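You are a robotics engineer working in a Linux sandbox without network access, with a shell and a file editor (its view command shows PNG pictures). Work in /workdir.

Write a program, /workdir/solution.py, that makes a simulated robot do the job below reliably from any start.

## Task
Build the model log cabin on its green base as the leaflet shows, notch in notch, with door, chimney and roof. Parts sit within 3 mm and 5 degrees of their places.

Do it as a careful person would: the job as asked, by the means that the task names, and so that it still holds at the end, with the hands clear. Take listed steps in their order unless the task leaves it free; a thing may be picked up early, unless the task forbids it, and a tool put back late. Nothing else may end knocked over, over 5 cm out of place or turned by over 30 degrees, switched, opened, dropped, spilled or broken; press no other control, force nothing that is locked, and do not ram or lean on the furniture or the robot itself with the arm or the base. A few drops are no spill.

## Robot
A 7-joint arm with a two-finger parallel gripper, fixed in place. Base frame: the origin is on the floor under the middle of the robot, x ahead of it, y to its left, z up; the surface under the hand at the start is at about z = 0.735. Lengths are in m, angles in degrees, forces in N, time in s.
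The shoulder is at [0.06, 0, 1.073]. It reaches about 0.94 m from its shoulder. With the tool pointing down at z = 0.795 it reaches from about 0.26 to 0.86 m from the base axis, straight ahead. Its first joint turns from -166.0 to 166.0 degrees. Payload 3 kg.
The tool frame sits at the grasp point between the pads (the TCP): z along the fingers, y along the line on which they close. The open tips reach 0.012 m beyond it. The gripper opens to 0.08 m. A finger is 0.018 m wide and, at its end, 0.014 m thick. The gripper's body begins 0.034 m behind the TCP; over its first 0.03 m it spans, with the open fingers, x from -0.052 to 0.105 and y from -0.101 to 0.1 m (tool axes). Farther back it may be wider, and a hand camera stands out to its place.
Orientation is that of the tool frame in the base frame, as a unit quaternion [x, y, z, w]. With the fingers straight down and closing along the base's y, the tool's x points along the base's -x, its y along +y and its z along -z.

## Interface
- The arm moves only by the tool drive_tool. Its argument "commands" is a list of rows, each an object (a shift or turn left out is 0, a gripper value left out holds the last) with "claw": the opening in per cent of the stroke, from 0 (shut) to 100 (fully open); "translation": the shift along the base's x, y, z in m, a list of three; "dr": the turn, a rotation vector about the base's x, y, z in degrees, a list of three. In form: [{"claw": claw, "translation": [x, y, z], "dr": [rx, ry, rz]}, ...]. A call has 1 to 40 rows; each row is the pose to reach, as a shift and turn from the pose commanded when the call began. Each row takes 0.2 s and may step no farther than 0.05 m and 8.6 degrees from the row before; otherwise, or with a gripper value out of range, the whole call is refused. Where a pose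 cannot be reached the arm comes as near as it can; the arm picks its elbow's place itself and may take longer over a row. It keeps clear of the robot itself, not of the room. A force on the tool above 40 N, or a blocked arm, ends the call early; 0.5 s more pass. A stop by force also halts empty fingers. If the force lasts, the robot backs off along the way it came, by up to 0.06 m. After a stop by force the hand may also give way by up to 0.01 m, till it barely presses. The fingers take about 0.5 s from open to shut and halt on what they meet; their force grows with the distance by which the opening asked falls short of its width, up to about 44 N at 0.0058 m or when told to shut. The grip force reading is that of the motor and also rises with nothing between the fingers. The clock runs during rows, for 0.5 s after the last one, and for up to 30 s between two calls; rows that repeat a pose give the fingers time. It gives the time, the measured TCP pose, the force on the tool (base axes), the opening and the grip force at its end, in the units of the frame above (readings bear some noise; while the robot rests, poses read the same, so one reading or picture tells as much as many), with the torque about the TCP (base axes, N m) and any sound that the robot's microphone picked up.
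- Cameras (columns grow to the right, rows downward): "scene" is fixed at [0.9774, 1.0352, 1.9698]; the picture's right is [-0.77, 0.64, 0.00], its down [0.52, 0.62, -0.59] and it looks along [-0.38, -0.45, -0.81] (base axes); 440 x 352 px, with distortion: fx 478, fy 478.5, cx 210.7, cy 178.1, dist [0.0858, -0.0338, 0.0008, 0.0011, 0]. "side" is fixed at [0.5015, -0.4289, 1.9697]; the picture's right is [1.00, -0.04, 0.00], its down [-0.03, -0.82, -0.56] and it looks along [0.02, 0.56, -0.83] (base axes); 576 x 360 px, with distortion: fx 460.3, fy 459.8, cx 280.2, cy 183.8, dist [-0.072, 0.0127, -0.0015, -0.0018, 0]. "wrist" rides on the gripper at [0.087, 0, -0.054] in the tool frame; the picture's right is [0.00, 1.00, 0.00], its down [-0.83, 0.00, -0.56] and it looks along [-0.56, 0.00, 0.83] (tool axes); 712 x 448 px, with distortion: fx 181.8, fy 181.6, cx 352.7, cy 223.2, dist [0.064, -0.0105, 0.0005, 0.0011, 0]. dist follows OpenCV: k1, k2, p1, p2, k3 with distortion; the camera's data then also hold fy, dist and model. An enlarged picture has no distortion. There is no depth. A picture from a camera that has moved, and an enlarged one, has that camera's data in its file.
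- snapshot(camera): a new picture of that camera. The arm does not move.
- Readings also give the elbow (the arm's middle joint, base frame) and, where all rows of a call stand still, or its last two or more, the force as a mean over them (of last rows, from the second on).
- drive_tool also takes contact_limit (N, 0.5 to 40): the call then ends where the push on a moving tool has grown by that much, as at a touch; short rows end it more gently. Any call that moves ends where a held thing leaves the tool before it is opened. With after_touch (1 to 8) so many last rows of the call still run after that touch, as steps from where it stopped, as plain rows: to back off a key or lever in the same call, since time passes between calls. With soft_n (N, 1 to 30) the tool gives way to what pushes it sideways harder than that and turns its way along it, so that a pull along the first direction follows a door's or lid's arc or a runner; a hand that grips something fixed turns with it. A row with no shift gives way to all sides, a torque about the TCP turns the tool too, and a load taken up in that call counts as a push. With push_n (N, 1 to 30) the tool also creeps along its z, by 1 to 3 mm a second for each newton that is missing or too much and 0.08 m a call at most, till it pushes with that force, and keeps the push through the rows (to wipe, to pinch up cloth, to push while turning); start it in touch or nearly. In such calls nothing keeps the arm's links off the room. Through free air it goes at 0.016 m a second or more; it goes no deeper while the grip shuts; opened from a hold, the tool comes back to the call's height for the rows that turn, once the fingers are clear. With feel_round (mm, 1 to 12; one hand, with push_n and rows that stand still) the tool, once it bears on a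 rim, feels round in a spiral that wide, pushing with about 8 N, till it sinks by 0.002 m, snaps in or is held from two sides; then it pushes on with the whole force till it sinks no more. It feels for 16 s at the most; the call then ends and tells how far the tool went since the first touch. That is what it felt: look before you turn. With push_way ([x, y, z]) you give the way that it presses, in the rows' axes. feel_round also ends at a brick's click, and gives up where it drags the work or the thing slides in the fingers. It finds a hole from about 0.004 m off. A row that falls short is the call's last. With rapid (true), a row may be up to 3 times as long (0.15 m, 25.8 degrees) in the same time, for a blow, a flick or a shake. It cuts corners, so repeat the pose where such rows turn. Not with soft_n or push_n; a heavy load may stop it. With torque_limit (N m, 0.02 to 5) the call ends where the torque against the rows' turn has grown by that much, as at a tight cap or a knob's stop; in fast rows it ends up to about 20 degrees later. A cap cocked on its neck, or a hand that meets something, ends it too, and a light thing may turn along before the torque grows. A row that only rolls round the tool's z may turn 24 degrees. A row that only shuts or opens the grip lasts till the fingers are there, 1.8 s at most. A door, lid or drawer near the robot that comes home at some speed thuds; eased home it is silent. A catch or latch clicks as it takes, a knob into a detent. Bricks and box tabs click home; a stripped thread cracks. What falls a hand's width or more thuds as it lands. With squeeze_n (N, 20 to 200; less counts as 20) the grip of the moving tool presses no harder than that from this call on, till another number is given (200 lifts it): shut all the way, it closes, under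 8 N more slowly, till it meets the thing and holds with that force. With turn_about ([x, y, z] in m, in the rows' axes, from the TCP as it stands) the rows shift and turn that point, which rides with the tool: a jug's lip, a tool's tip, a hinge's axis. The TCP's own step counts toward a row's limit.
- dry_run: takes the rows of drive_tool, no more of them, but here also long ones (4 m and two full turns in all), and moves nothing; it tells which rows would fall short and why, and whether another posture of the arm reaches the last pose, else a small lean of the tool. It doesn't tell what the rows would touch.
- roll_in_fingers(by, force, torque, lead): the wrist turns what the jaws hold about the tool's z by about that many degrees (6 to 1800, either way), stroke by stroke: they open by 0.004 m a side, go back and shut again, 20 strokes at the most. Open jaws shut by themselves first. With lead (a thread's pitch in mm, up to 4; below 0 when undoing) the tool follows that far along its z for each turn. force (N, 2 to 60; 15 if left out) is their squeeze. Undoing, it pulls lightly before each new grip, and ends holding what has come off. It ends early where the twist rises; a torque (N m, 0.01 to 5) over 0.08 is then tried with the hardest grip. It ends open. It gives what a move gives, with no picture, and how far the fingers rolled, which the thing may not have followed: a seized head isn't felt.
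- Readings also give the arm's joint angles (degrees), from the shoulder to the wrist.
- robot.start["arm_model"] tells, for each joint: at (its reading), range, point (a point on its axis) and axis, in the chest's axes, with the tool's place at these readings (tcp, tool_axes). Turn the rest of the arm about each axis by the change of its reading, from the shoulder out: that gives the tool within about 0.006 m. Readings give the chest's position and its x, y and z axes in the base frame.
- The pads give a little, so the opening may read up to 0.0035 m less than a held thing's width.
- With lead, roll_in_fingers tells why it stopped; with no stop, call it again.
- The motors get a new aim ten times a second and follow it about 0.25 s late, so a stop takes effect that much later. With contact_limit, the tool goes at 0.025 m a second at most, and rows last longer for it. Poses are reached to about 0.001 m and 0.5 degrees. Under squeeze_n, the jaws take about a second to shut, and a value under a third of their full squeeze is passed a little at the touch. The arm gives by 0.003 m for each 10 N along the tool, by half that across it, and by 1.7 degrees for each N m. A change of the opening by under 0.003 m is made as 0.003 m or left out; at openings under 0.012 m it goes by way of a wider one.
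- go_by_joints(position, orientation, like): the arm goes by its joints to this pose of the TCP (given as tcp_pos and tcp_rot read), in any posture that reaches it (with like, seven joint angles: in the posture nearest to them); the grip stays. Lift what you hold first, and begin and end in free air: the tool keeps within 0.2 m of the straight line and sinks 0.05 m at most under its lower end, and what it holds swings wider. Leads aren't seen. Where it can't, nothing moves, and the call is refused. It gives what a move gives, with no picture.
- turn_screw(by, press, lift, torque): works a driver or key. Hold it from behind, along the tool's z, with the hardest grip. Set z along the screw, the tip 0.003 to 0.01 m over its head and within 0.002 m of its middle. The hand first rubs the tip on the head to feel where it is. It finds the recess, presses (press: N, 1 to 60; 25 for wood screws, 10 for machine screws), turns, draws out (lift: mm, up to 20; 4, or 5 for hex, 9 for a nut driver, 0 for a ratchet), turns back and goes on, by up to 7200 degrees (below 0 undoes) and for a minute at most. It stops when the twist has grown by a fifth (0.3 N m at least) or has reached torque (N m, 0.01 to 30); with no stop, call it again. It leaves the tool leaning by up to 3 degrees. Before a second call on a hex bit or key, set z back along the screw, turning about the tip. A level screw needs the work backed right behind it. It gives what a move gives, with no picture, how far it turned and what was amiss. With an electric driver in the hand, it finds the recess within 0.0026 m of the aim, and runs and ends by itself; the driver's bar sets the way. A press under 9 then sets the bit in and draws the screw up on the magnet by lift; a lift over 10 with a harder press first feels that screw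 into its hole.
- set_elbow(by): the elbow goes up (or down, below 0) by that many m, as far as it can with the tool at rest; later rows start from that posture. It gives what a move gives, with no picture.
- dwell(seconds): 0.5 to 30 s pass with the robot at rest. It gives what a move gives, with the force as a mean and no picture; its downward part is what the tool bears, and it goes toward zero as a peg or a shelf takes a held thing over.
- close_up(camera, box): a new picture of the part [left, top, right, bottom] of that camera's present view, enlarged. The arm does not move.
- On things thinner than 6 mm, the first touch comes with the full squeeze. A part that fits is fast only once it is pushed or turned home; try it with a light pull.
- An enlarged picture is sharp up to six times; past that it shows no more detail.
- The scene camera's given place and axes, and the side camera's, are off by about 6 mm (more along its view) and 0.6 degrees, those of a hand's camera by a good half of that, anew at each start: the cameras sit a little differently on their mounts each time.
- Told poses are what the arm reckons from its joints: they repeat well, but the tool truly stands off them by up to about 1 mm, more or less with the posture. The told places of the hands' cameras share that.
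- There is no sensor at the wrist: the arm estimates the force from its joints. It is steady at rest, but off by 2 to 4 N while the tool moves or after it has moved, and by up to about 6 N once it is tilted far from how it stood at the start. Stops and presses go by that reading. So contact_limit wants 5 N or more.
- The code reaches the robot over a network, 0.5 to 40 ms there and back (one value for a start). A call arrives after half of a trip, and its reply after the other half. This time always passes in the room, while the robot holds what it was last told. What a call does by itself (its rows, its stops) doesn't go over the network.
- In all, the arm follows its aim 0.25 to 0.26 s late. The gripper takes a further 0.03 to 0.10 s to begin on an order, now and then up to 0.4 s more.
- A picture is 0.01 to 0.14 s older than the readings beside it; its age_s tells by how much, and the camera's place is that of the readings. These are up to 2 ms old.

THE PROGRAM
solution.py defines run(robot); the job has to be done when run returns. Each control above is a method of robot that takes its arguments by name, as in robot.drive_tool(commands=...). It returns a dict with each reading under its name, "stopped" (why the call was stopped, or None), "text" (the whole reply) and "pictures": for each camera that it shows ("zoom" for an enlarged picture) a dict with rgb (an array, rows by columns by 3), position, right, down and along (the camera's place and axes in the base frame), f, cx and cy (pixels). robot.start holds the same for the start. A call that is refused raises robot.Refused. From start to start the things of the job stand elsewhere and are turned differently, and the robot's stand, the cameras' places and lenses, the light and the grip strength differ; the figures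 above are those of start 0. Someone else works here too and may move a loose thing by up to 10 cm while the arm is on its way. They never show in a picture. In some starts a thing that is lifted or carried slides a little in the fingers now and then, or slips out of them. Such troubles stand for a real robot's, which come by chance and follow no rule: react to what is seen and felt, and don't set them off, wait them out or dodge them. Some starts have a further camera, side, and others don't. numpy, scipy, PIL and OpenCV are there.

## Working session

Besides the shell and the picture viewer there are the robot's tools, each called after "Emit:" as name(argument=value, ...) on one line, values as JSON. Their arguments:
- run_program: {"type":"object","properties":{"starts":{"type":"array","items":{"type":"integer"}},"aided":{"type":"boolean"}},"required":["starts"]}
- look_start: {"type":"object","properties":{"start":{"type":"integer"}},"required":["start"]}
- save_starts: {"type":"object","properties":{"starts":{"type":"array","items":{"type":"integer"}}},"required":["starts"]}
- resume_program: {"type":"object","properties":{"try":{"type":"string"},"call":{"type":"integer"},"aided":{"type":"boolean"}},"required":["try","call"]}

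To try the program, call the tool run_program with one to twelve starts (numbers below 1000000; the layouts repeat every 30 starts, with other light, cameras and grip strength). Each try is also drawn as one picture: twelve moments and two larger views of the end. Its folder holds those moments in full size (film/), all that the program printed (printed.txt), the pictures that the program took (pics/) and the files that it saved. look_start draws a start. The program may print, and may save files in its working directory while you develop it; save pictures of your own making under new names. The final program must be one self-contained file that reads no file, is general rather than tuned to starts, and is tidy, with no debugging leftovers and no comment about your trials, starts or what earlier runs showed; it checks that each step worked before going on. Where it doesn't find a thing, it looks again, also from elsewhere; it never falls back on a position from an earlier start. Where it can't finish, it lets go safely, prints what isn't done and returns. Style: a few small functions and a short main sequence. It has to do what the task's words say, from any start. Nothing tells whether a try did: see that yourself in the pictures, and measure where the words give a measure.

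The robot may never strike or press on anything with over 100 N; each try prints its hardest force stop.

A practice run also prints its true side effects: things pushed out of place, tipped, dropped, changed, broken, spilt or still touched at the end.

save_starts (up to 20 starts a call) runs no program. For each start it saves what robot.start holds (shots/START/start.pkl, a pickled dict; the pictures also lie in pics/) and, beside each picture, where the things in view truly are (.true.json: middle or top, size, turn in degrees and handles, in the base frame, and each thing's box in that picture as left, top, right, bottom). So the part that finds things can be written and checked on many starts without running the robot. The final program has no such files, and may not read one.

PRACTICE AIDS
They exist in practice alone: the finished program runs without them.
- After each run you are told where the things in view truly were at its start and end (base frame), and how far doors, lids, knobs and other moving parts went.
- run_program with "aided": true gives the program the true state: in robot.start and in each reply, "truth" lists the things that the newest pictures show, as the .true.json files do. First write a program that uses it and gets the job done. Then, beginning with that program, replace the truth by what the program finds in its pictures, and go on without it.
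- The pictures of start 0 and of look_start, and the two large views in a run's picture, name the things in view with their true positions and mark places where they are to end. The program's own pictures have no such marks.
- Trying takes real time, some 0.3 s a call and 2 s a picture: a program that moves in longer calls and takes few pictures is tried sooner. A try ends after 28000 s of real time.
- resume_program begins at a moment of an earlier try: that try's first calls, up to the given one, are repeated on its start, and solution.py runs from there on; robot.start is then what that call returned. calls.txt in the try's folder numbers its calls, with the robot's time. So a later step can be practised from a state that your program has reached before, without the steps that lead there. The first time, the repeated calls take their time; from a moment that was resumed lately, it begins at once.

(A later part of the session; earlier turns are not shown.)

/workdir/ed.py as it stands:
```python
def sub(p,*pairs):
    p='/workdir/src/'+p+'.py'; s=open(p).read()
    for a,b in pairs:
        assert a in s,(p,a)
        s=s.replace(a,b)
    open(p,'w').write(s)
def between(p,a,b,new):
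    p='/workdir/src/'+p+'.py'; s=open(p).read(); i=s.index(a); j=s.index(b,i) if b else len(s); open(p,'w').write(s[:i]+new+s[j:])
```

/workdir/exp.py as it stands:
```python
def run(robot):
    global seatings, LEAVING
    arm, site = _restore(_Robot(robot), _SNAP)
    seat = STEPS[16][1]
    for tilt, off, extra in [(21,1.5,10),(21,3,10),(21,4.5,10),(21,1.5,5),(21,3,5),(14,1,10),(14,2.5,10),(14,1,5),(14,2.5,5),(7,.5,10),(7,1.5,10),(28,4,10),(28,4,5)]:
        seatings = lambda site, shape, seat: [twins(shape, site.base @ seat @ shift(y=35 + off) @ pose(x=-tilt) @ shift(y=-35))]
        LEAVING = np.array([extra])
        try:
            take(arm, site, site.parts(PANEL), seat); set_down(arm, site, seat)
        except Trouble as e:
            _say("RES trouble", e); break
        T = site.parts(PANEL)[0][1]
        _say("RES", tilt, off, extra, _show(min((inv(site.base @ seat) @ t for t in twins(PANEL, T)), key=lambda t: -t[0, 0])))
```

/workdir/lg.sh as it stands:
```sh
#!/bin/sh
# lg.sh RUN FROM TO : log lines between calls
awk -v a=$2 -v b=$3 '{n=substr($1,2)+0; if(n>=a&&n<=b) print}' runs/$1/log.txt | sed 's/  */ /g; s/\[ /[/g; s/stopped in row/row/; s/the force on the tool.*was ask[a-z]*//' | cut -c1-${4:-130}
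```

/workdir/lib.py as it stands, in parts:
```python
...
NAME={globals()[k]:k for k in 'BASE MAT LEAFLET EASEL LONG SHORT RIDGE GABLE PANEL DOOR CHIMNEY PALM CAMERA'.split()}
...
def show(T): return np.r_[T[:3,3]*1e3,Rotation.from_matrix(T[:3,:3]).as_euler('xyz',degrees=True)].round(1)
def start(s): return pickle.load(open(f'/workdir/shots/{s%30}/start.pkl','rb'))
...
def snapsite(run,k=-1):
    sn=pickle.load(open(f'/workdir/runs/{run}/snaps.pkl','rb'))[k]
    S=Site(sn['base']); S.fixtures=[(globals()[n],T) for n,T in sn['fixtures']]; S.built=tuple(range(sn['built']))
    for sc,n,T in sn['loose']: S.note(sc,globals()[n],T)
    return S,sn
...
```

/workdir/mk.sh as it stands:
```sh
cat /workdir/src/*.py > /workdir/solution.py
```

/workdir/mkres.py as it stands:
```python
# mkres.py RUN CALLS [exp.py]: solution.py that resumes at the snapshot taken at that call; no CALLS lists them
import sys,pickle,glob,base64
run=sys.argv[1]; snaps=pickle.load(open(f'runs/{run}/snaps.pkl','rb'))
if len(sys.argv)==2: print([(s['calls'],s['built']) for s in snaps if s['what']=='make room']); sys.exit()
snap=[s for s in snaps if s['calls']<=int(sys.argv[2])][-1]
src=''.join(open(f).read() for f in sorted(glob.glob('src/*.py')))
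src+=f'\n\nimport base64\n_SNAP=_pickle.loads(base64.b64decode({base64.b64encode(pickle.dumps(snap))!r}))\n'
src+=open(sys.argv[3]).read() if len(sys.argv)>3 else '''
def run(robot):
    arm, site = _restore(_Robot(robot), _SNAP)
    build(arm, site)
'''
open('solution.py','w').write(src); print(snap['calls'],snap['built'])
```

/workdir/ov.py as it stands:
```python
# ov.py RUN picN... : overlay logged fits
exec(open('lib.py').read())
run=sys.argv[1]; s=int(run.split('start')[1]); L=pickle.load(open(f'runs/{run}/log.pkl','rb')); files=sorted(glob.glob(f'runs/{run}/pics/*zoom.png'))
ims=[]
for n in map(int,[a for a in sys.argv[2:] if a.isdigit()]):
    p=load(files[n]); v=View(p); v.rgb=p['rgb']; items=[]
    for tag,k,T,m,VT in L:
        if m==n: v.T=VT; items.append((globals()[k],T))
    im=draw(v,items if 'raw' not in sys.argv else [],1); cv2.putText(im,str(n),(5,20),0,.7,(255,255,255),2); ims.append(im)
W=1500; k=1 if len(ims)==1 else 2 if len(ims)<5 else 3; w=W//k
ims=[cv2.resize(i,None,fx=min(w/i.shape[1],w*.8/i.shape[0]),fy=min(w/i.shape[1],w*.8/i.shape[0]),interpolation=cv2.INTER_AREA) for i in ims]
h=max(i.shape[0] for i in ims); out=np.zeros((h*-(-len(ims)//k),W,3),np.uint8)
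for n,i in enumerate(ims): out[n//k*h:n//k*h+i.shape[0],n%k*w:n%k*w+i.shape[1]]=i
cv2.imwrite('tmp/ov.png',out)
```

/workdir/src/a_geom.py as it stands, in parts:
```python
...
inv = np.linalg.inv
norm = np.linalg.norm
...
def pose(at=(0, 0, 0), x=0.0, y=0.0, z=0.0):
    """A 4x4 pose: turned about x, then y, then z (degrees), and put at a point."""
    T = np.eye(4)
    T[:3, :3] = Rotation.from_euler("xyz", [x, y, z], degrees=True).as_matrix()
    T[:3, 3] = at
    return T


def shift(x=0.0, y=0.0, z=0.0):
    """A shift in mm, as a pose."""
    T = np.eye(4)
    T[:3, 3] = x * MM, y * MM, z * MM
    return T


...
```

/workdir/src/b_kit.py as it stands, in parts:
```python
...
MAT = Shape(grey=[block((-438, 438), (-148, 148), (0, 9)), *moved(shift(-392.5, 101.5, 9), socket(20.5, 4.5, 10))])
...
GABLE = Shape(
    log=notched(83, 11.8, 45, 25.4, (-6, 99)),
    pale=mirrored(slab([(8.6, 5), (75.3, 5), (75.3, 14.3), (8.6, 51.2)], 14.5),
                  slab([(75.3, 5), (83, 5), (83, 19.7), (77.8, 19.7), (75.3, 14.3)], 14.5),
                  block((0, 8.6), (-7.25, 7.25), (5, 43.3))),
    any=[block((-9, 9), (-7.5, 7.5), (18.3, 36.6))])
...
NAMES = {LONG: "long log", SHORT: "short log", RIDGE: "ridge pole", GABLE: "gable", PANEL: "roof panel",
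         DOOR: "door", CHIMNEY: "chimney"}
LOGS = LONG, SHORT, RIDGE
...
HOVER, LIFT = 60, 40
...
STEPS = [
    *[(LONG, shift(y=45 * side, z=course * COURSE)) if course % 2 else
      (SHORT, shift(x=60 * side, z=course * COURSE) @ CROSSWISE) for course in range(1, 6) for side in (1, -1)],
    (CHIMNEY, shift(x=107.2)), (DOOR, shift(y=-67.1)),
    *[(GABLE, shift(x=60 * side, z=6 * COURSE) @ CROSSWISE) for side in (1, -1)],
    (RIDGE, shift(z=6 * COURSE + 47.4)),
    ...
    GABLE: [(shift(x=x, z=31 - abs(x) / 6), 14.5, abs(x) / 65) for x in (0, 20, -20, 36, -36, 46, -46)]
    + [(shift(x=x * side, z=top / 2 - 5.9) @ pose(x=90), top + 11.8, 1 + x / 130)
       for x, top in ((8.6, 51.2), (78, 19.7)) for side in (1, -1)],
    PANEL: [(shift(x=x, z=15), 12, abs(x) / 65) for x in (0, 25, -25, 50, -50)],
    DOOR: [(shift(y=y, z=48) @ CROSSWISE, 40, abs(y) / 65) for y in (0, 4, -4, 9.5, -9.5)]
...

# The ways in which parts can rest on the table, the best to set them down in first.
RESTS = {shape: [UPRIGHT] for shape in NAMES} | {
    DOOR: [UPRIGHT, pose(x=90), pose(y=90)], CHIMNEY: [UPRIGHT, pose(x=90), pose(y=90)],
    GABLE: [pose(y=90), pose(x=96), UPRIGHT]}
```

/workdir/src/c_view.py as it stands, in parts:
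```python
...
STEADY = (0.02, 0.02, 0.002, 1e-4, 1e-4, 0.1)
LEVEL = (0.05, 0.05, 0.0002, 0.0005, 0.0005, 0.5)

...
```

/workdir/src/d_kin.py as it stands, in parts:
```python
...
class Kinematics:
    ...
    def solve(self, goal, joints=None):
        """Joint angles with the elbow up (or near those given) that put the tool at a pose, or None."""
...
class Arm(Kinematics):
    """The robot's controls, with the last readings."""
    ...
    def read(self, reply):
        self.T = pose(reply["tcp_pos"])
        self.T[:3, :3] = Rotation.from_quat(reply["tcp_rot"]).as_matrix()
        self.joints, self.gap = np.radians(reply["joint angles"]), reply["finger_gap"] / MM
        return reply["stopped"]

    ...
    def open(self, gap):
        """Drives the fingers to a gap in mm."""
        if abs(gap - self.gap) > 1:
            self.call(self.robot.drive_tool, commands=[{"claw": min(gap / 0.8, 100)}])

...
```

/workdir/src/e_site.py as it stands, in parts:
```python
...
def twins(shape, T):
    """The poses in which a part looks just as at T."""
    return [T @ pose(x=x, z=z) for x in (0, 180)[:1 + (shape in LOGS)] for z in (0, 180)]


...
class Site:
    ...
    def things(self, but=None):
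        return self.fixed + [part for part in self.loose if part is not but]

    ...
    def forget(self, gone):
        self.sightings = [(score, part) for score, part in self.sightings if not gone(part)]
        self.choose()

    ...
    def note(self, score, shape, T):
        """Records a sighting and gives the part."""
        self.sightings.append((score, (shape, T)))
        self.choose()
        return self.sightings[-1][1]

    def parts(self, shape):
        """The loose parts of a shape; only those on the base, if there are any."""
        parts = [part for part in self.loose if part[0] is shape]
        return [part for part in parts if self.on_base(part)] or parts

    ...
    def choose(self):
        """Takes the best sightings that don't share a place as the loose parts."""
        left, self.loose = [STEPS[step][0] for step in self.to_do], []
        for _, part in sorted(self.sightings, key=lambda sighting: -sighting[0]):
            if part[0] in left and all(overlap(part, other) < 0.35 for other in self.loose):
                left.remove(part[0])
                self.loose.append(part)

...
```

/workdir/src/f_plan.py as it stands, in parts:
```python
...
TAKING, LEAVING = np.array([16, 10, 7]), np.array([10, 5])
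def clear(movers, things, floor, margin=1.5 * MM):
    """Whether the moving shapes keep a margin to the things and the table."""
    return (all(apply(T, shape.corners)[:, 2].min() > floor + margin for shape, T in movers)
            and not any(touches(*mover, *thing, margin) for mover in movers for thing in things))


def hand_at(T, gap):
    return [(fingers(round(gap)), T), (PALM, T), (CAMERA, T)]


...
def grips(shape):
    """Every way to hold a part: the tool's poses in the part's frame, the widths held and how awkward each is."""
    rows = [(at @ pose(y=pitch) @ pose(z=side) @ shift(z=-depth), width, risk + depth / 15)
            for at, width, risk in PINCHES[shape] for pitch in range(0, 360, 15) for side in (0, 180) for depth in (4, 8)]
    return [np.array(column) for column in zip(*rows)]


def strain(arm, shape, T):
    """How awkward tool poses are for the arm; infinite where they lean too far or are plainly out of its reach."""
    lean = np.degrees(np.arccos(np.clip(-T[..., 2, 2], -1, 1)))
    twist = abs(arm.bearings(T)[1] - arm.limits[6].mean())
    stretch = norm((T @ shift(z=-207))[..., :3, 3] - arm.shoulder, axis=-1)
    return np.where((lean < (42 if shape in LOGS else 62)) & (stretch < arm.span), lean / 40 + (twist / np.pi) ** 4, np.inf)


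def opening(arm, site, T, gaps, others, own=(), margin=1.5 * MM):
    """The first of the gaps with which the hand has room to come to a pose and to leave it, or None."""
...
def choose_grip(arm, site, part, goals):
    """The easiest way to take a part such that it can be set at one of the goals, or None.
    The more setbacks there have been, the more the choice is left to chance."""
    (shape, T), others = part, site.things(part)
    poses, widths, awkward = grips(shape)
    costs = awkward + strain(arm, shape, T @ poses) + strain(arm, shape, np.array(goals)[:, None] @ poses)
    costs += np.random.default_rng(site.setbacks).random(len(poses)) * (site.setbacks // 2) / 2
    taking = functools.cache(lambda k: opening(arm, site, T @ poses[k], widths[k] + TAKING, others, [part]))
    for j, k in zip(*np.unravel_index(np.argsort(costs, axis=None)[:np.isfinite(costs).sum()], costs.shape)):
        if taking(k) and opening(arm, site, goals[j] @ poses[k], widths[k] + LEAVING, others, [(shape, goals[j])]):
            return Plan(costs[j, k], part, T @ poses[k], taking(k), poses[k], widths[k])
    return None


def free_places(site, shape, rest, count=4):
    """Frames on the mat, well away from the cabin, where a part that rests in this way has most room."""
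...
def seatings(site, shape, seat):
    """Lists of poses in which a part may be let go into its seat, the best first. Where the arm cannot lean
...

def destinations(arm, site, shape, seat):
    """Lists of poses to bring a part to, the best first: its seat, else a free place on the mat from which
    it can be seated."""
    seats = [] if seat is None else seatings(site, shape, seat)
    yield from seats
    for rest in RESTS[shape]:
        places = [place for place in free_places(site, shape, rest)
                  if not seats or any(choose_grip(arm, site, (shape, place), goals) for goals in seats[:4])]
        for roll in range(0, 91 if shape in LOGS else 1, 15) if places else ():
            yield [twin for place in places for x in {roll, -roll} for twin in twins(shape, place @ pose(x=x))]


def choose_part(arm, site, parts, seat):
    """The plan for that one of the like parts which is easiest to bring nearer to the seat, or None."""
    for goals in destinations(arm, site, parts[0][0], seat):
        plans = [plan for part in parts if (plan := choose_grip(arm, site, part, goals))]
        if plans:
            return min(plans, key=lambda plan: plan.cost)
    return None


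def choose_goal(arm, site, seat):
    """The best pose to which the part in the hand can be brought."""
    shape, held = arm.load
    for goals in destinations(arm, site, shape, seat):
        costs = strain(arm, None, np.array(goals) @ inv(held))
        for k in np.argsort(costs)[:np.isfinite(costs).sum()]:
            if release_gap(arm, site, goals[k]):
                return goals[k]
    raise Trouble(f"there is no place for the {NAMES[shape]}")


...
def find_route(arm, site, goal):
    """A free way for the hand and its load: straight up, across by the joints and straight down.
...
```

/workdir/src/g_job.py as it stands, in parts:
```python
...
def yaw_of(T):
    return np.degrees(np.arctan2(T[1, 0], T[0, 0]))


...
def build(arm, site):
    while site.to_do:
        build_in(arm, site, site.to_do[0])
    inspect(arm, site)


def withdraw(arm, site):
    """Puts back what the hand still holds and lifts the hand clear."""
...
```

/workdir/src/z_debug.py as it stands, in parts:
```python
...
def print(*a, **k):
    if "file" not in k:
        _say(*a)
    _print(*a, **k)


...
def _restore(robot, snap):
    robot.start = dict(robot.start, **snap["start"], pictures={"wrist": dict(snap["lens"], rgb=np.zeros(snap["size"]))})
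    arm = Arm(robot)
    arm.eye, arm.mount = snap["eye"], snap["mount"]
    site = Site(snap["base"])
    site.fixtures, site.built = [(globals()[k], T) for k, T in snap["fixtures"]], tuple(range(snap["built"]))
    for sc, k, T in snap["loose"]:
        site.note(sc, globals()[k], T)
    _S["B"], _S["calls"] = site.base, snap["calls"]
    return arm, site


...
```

```bash
cd /workdir && cat > t37.py <<'E'
exec(open('lib.py').read())
class R: pass
S,sn=snapsite('028_start29'); B=S.base
r=R(); r.start=start(29); arm=Arm(r)
S.forget(lambda p:p[0] is GABLE); S.note(1,GABLE,B@pose((.2529,.054,-.007),x=95,z=180)); S.note(1,GABLE,B@pose((.2905,.118,-.0152),x=96,z=178))
print([(NAME[a],show(inv(B)@b)) for a,b in S.fixtures])
sh=GABLE
for part in S.parts(sh):
    p=show(inv(B)@part[1])
    poses,widths,awk=grips(sh); c=awk+strain(arm,sh,part[1]@poses); print(p,np.isfinite(c).sum())
    for k in np.flatnonzero(np.isfinite(c)):
        T=part[1]@poses[k]; g=widths[k]+7
        why=[NAME[o[0]]+('*' if o is part else '')+':'+'FPC'[i] for o in S.things() for i,h in enumerate(hand_at(T,g)) if not clear([h],[o],-9)]+['floor']*(not clear(hand_at(T,g),[],S.floor))
        if not why: why=['ok'] if opening(arm,S,T,widths[k]+TAKING,S.things(part),[part]) else ['other']
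        if len(why)<2: print('  ',why,show(poses[k]),round(np.degrees(np.arccos(-T[2,2]))))
    t0=time.time(); plan=choose_part(arm,S,[part],STEPS[12][1]); print(plan and (plan.cost,show(plan.grip)),time.time()-t0)
E
python t37.py | sed 's/  */ /g'; python ov.py 036_start29 1 3 8 20
```

```text
[('MAT', array([ 11.7, -49.3, -25.1, 0.1, 0. , -0.2])), ('EASEL', array([-71.2, 161.9, -27.6, -0. , 0. , 4.1]))]
[252.9 54. -7. 95. 0. 180. ] 128
 ['GABLE:F'] [ 8.6 4. 19.7 90. 0. 0. ] 5
 ['GABLE:F'] [ 8.6 8. 19.7 90. 0. 0. ] 5
 ['GABLE:F'] [ 8.6 4. 19.7 -90. 0. 180. ] 5
 ['GABLE:F'] [ 8.6 8. 19.7 -90. 0. 180. ] 5
 ['GABLE:F'] [ 6.5 7.7 19.7 90. 0. 15. ] 16
 ['GABLE:F'] [ 6.5 7.7 19.7 -90. -0. -165. ] 16
 ['GABLE:F'] [ 4.6 6.9 19.7 90. 0. 30. ] 30
 ['GABLE:F'] [ 12.6 6.9 19.7 -90. 0. 150. ] 30
 ['GABLE:F'] [ 10.7 7.7 19.7 90. 0. -15. ] 16
 ['GABLE:F'] [ 10.7 7.7 19.7 -90. 0. 165. ] 16
 ['GABLE:F'] [-8.6 4. 19.7 90. 0. 0. ] 5
 ['GABLE:F'] [-8.6 8. 19.7 90. 0. 0. ] 5
 ['GABLE:F'] [ -8.6 4. 19.7 -90. 0. 180. ] 5
 ['GABLE:F'] [ -8.6 8. 19.7 -90. 0. 180. ] 5
 ['GABLE:F'] [-10.7 7.7 19.7 90. 0. 15. ] 16
 ['GABLE:F'] [ -10.7 7.7 19.7 -90. -0. -165. ] 16
 ['GABLE:F'] [-12.6 6.9 19.7 90. 0. 30. ] 30
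 ['GABLE:F'] [ -4.6 6.9 19.7 -90. 0. 150. ] 30
 ['GABLE:F'] [ -6.5 7.7 19.7 90. 0. -15. ] 16
 ['GABLE:F'] [ -6.5 7.7 19.7 -90. 0. 165. ] 16
 ['MAT:F'] [ 78. 4. 3.9 -90. 0. 180. ] 5
 ['other'] [ 78. 8. 3.9 -90. 0. 180. ] 5
 ['MAT:F'] [ 77. 3.9 3.9 -90. -0. -165. ] 16
 ['MAT:F'] [ 75.9 7.7 3.9 -90. -0. -165. ] 16
 ['MAT:F'] [74. 6.9 3.9 90. 0. 30. ] 30
 ['MAT:F'] [-78. 4. 3.9 90. 0. 0. ] 5
 ['ok'] [-78. 8. 3.9 90. 0. 0. ] 5
 ['MAT:F'] [-78. 4. 3.9 -90. 0. 180. ] 5
 ['ok'] [-78. 8. 3.9 -90. 0. 180. ] 5
 ['MAT:F'] [-79. 3.9 3.9 90. 0. 15. ] 16
 ['MAT:F'] [-80.1 7.7 3.9 90. 0. 15. ] 16
 ['MAT:F'] [ -79. 3.9 3.9 -90. -0. -165. ] 16
 ['MAT:F'] [ -80.1 7.7 3.9 -90. -0. -165. ] 16
 ['MAT:F'] [-80. 3.5 3.9 90. 0. 30. ] 30
 ['MAT:F'] [-82. 6.9 3.9 90. 0. 30. ] 30
 ['MAT:F'] [-74. 6.9 3.9 -90. 0. 150. ] 30
 ['MAT:F'] [-77. 3.9 3.9 90. 0. -15. ] 16
 ['MAT:F'] [-75.9 7.7 3.9 90. 0. -15. ] 16
 ['MAT:F'] [-77. 3.9 3.9 -90. 0. 165. ] 16
 ['MAT:F'] [-75.9 7.7 3.9 -90. 0. 165. ] 16
None 3.279937744140625
[290.5 118. -15.2 96. 0. 178. ] 100
 ['MAT:F'] [-78. 8. 3.9 90. 0. 0. ] 6
 ['MAT:F'] [-78. 8. 3.9 -90. 0. 180. ] 6
 ['MAT:F'] [-75.9 7.7 3.9 90. 0. -15. ] 16
 ['MAT:F'] [-75.9 7.7 3.9 -90. 0. 165. ] 16
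None 3.2721540927886963
```

View /workdir/tmp/ov.png

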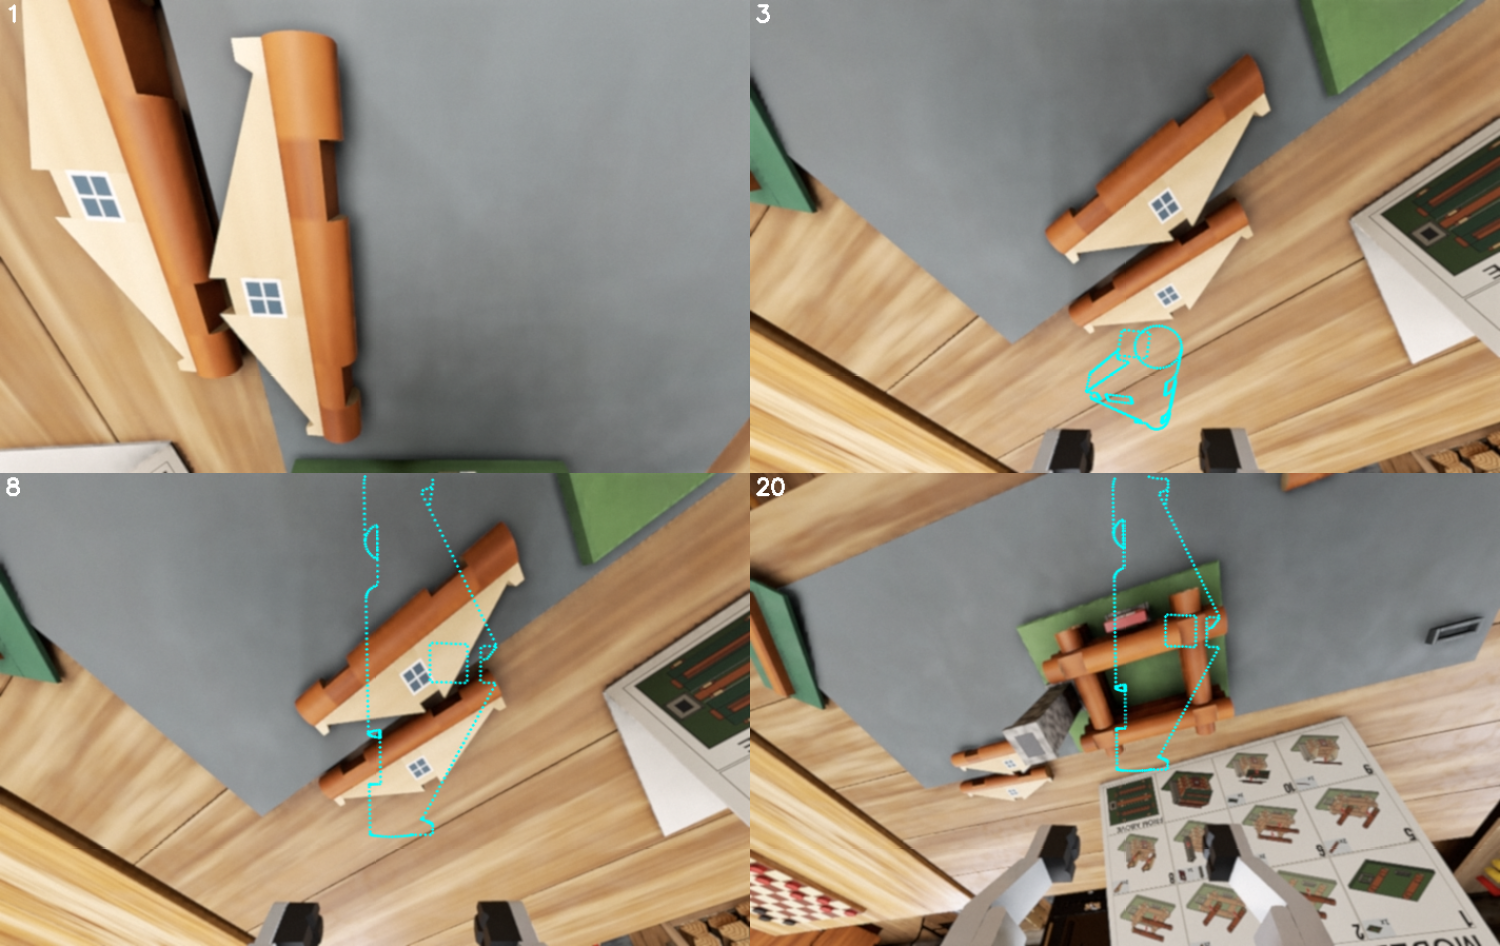

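```bash
cd /workdir && python - <<'E'
from ed import *
sub('b_kit',('''    + [(shift(x=x * side, z=top / 2 - 5.9) @ pose(x=90), top + 11.8, 1 + x / 130)
       for x, top in ((8.6, 51.2), (78, 19.7)) for side in (1, -1)],
''','''    + [(shift(x * side, y, top / 2 - 5.9) @ pose(x=90), top + 11.8, 1 + x / 130 + abs(y) / 6)
       for x, top in ((8.6, 51.2), (78, 19.7)) for side in (1, -1) for y in (0, 3, -3)],
'''),
('''# The ways in which parts can rest''','''# How far the tool may lean from upright to take or set a part, in degrees.
LEANS = {shape: 42 if shape in LOGS else 62 for shape in NAMES} | {GABLE: 92}

# The ways in which parts can rest'''))
sub('c_view',('LEVEL = (0.05, 0.05, 0.0002, 0.0005, 0.0005, 0.5)','LEVEL = (0.05, 0.05, 1e-6, 1e-6, 1e-6, 0.5)'))
sub('f_plan',('def strain(arm, shape, T):','def strain(arm, T, limit):'),
('lean too far or are plainly','lean past the limit or are plainly'),
('(lean < (42 if shape in LOGS else 62))','(lean < limit)'),
('strain(arm, shape, T @ poses) + strain(arm, shape, np.array(goals)[:, None] @ poses)','strain(arm, T @ poses, LEANS[shape]) + strain(arm, np.array(goals)[:, None] @ poses, LEANS[shape])'),
('strain(arm, None, np.array(goals) @ inv(held))','strain(arm, np.array(goals) @ inv(held), LEANS[shape] + 20)'))
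between('f_plan','def destinations','def choose_part','''def destinations(arm, site, shape, seat):
    """Lists of poses to bring a part to, the best first: its seat, else a free place on the mat from which
    it can be seated, else any free place."""
    seats = [] if seat is None else seatings(site, shape, seat)
    yield from seats
    for choosy, rest in itertools.product((True, False) if seats else [False], RESTS[shape]):
        places = [place for place in free_places(site, shape, rest)
                  if not choosy or any(choose_grip(arm, site, (shape, place), goals) for goals in seats[:4])]
        for roll in range(0, 91 if shape in LOGS else 1, 15) if places else ():
            yield [twin for place in places for x in {roll, -roll} for twin in twins(shape, place @ pose(x=x))]


''')
E
cat > t37.py <<'E'
exec(open('lib.py').read())
class R: pass
S,sn=snapsite('028_start29'); B=S.base; S.fixtures[0]=(MAT,B@shift(11.7,-49.3,-27))
r=R(); r.start=start(29); arm=Arm(r)
S.forget(lambda p:p[0] is GABLE); S.note(1,GABLE,B@pose((.2529,.054,-.007),x=95,z=180)); S.note(1,GABLE,B@pose((.2905,.118,-.0152),x=96,z=178))
lean=lambda T: round(np.degrees(np.arccos(-T[2,2])))
for step in (12,13):
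  shape,seat=STEPS[step]
  for n in range(4):
    t0=time.time(); plan=choose_part(arm,S,S.parts(shape),seat)
    if not plan: print('none'); break
    S.forget(lambda p:p is plan.part); arm.load=shape,inv(plan.grip); arm.gap=plan.width-.6; arm.width=plan.width
    t1=time.time(); goal=choose_goal(arm,S,seat); arm.T=shift(z=LIFT)@plan.tool; arm.joints=arm.solve(arm.T)
    up,c=find_route(arm,S,shift(z=25)@goal@plan.grip)
    print(show(inv(B)@plan.part[1]),round(plan.cost,1),show(plan.grip),lean(plan.tool),'->',show(inv(B)@goal),lean(goal@plan.grip),round(t1-t0),round(time.time()-t1),np.degrees(c[-1]).round())
    arm.load=None
    if norm((goal-B@seat)[:3,3])<.02: S.built+=(step,); S.choose(); break
    S.note(1,shape,goal)
E
python t37.py | sed 's/  */ /g'
```

```text
[252.9 54. -7. 95. 0. 180. ] 4.5 [ -80.1 7.7 3.9 -90. -0. -165. ] 16 -> [ 252.4 -100.7 65. 90. 90. 0. ] 75 4 2 [-64. 48. 5. 78. 32. 120. 30.]
[ 252.4 -100.7 65. 90. 90. 0. ] 2.8 [-22.8 0. 30.5 180. -45. 0. ] 45 -> [ 60. 0. 73.8 0. 0. -90. ] 45 0 1 [-15. 32. -1. 93. -11. 98. -13.]
[290.5 118. -15.2 96. 0. 178. ] 5.1 [ 78. 11. 3.9 -90. 0. 180. ] 6 -> [293.2 11.3 65. 180. -90. 0. ] 90 2 15 [ -63. 25. 8. 126. 119. 72. -157.]
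[293.2 11.3 65. 180. -90. 0. ] 1.3 [ 54. 0. 23.3 0. -90. 0. ] 0 -> [292.5 11. 65. 90. -90. 0. ] 0 8 8 [-42. 22. -0. 112. -0. 46. -42.]
[292.5 11. 65. 90. -90. 0. ] 2.5 [ 2. 0. 34.5 180. -30. 180. ] 60 -> [-60. 0. 73.8 0. 0. 90. ] 30 0 0 [ -6. 13. -0. 116. -3. 81. -5.]
```

```bash
cd /workdir && python - <<'E'
import pickle,numpy as np
s=open('src/z_debug.py').read()
s=s.replace('''    site.fixtures, site.built = [(globals()[k], T) for k, T in snap["fixtures"]], tuple(range(snap["built"]))
''','''    site.fixtures, site.built = [(globals()[k], pose((*T[:2, 3], site.floor), z=yaw_of(T))) for k, T in snap["fixtures"]], tuple(range(snap["built"]))
''')
open('src/z_debug.py','w').write(s)
s=open('mkres.py').read()
s=s.replace("    build(arm, site)\n","    try:\n        build(arm, site)\n    except Trouble as e:\n        print('Not done', e)\n    withdraw(arm, site)\n")
open('mkres.py','w').write(s)
s=open('ov.py').read()
s=s.replace("ims=[]\nfor n","if not glob.glob(f'runs/{run}/pics/000*') or len(files)>0 and int(os.path.basename(files[0])[:3])>20: files=files[int(os.environ.get('OFF',0)):]\nims=[]\nfor n")
open('ov.py','w').write(s)
E
ls runs/036_start29/pics | head -8; python mkres.py 028_start29 335
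```

```text
374_zoom.json
374_zoom.png
380_zoom.json
380_zoom.png
386_zoom.json
386_zoom.png
388_zoom.json
388_zoom.png
335 12
```

Emit:
resume_program(try="028_start29", call=335, aided=true)

```text
start 29: the program ran to its end; ended at 731 s after 175 calls; force stops 0; side effects: none; picture: runs/037_start29/film.png
truly, at the start (base frame, m): model cabin base middle [0.528, -0.137, 0.759], turned -90.0 degrees; long toy log middle [0.294, 0.015, 0.747], turned 84.0 degrees; long toy log middle [0.408, 0.105, 0.756], turned -90.0 degrees; short toy log middle [0.358, -0.375, 0.756], turned -90.0 degrees; short toy log middle [0.408, -0.375, 0.756], turned -90.0 degrees; long toy log middle [0.458, 0.105, 0.756], turned -90.0 degrees; long toy log middle [0.508, 0.105, 0.756], turned -90.0 degrees; short toy log middle [0.458, -0.375, 0.756], turned -90.0 degrees; short toy log middle [0.508, -0.375, 0.756], turned -90.0 degrees; long toy log middle [0.558, 0.105, 0.756], turned -90.0 degrees; long toy log middle [0.663, 0.203, 0.747], turned -89.0 degrees; toy gable middle [0.558, -0.375, 0.775], turned -90.0 degrees; toy roof panel middle [0.462, 0.343, 0.748], turned 12.0 degrees; toy gable middle [0.601, -0.41, 0.775], turned 86.0 degrees; toy roof panel middle [0.375, -0.569, 0.753], turned 135.0 degrees; toy ridge pole middle [0.368, -0.135, 0.752], turned -90.0 degrees
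truly, at the end (base frame, m): model cabin base middle [0.528, -0.137, 0.759], turned -90.0 degrees; long toy log middle [0.483, -0.123, 0.823], turned 90.0 degrees; long toy log middle [0.573, -0.123, 0.774], turned -90.0 degrees; short toy log middle [0.529, -0.183, 0.786], turned 0.0 degrees; short toy log middle [0.528, -0.063, 0.786], turned 0.0 degrees; long toy log middle [0.573, -0.123, 0.799], turned -90.0 degrees; long toy log middle [0.483, -0.123, 0.774], turned -90.0 degrees; short toy log middle [0.528, -0.183, 0.811], turned -180.0 degrees; short toy log middle [0.527, -0.063, 0.811], turned 180.0 degrees; long toy log middle [0.483, -0.123, 0.799], turned -90.0 degrees; long toy log middle [0.573, -0.123, 0.823], turned -90.0 degrees; toy gable middle [0.528, -0.184, 0.855], turned 0.0 degrees; toy roof panel middle [0.576, -0.124, 0.872], turned 90.0 degrees; toy gable middle [0.528, -0.063, 0.855], turned 0.0 degrees; toy roof panel middle [0.481, -0.123, 0.872], turned -90.0 degrees; toy ridge pole middle [0.529, -0.123, 0.883], turned -90.0 degrees
Trying again: the gable is not where it was
```

```bash
cd /workdir && ./lg.sh 037_start29 0 999 | grep -v " base \|inspect" | head -70
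```

```text
c341 sight gable 0.25 [249.6 49.5 4.3 8.7 -7.4 -1.3] pic0
c341 Trying again: the gable is not where it was
c352 sight gable 0.54 [252.1 53.8 -5.8 96.2 -0.4 179.9] pic3
c352 take gable 4.48 [332.3 58.3 0.9 173.6 15.4 -1.8] [-80.1 7.7 3.9 -90. -0. -165. ] 
c357 load gable 0.51 [253.6 53.5 34. 96.5 -0.1 179.9] [1.3 0.5 -0.1 -0.2 0.1 0.1] pic4
c360 load gable 0.5 [252.3 -102.4 89.5 -44.6 89.6 -134.6] [-1. -0.2 -0. 0.1 0.2 0.1] pic5
c363 down gable None [253.2 -101.8 64.5 155.9 89.8 65.8] [0.7 0.1 -0.2 -0.1 -0.1 -0.2] 
c366 seated gable 0.53 [253. -101.9 63.9 62.5 89.9 -27.3] [0.3 -0.3 -0.6 -0.4 -0. 0.1] pic6
c371 sight gable 0.62 [252. -102.5 64.4 165.6 89.9 75.7] pic7
c371 take gable 2.82 [252. -133. 87.2 -180. 45.1 -89.9] [-22.8 0. 30.5 180. -45. 0. ] 
c376 load gable 0.65 [250.9 -101.6 104.1 -49.6 89.7 -139.5] [-1.1 0.7 0.9 0.1 0.5 0. ] pic8
c383 load gable 0.67 [60.5 0.6 98.5 -0.4 0.8 -90.4] [-0.3 -0.3 -1.2 -0.1 -0.6 -0.2] pic9
c386 down gable None [61.1 0.7 74.5 0.4 0.2 -89.8] [0.4 -0.5 -0.6 0.4 -0.2 0.1] 
c389 seated gable 0.69 [60.9 0.6 72.6 -0.1 0.1 -89.9] [-0.1 0.5 -1. -0.1 0.1 0.1] pic10
c393 sight gable 0.67 [291.1 116.9 -15.2 96.2 0. 177.7] pic11
c396 sight gable 0.68 [291.2 116.5 -15.6 95.3 -0.4 177.5] pic12
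c396 take gable 5.06 [213.6 124.9 -4.5 174.7 0.4 -2.5] [78. 11. 3.9 -90. 0. 180. ] 
c401 load gable 0.7 [291.5 117.1 23.3 95.4 -0.5 177.9] [0.4 0.5 0.5 -0.1 -0. -0.5] pic13
c407 load gable 0.53 [293.5 10.1 89.3 -28.9 -89.7 -150.7] [0.9 -0.4 -0.6 -0.5 -0.2 0.1] pic14
c410 down gable None [293.2 10.5 65.8 -98.7 -89.8 -81.4] [-0.8 0.1 -0.1 -0. -0.2 0. ] 
c413 seated gable 0.59 [293.5 10.7 64.2 -91. -89.1 -90. ] [0.2 -4. -1.3 -0.4 -0. 0.9] pic15
c420 sight gable 0.64 [293.5 10.2 64.8 -155.1 -89.8 -25.8] pic16
c420 take gable 3.28 [319.8 9.7 113.5 -179.9 45.2 -0.8] [48.8 0. 26.2 180. -45. 180. ] 
c425 load gable 0.66 [293.3 10. 104.7 -109. -89.6 -72.2] [0. -0. -0.2 0.4 0. 0. ] pic17
c432 load gable 0.65 [-59.3 0.3 96.8 0.3 0.3 89.3] [-1.3 0.6 -0.1 -0.2 0.2 -0.2] pic18
c435 down gable None [-59.6 1.5 73.8 -0.1 -0.2 90.2] [-0.2 -0.3 -0.7 0.2 -0.2 -0. ] 
c438 seated gable 0.67 [-59.4 1.3 72.7 0. -0.1 90.2] [0.7 -0.4 -0.9 0. -0.1 0.2] pic19
c443 sight ridge pole 0.68 [-256.8 -133.7 -9.6 1.5 -0.1 -0.4] pic20
c443 take ridge pole 0.58 [-256.8 -133.9 -1.6 -178.5 -0.1 -0.4] [-0. 0. 8. 180. 0. 0.] 
c448 load ridge pole 0.59 [-256.7 -134. 29.5 2. 0.1 -0.5] [-0.4 0.2 0.4 0.6 -0.2 0. ] pic21
c453 load ridge pole 0.53 [-0. 0.3 146.4 -0.8 -0.2 0.2] [0.4 -0.4 -0.1 -0.7 0.2 -0.1] pic22
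c456 down ridge pole None [0.8 0.7 123.4 0.4 -0.2 -0.4] [0.2 -0.6 -2.4 0.4 0.2 0.4] 
c459 seated ridge pole 0.64 [0.9 0.5 122.3 -3.4 -0.6 -0.5] [0.3 0.7 1.1 -3.4 -0.6 -0.4] pic23
c464 sight roof panel 0.71 [-466.6 -64.8 -20. -2.6 0.4 101.9] pic24
c464 take roof panel 1.09 [-467.4 -64.9 -1. -177.4 -0.4 -78.1] [-0. 0. 19. 180. 0. 180.] 
c469 load roof panel 0.74 [-466.9 -65.5 20.3 -2.7 0.3 101.9] [0.1 0.5 -0.3 0.4 -0.3 0.1] pic25
c474 load roof panel 0.7 [0.3 42.8 130.2 28.6 -0.1 -179.7] [-0.1 -0.5 -0.2 0.2 -0.1 -0. ] pic26
c477 down roof panel None [1. 44.1 106.4 29.2 -0. 179.2] [0.3 0.6 -0.5 -0.2 -0.2 0.4] 
c480 seated roof panel 0.73 [1.3 45.1 104.9 29.1 -0.1 179.8] [-0.7 -0.9 0.2 0.1 -0.1 0. ] pic27
c486 sight roof panel 0.72 [446. -154.6 -15.7 2.4 5.4 45. ] pic28
c486 take roof panel 1.15 [447.8 -153.9 3.2 177.6 -5.4 -135. ] [-0. 0. 19. 180. 0. 180.] 
c491 load roof panel 0.57 [445.3 -154.6 24.2 2.8 5.4 44.9] [0.3 0.3 0. -0.3 0.2 -0.3] pic29
c498 load roof panel 0.66 [0.7 -42.1 130.3 -29.2 -0. 179.4] [0.2 0.4 -0.2 0.4 0.1 0.2] pic30
c501 down roof panel None [0.5 -44.4 105.2 -28.9 -0.2 179.9] [0.2 0.4 -0.3 -0. -0.1 0. ] 
c504 seated roof panel 0.73 [0.4 -45. 104.9 -29.7 0.2 179.6] [-0.2 1.5 0.4 -0.7 0.3 -0.2] pic31
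```

```bash
cd /workdir && sh mk.sh && wc -l src/*.py solution.py
```

```text
   194 src/a_geom.py
   111 src/b_kit.py
   234 src/c_view.py
   135 src/d_kin.py
   169 src/e_site.py
   216 src/f_plan.py
   346 src/g_job.py
    95 src/z_debug.py
  1500 solution.py
  3000 total
```

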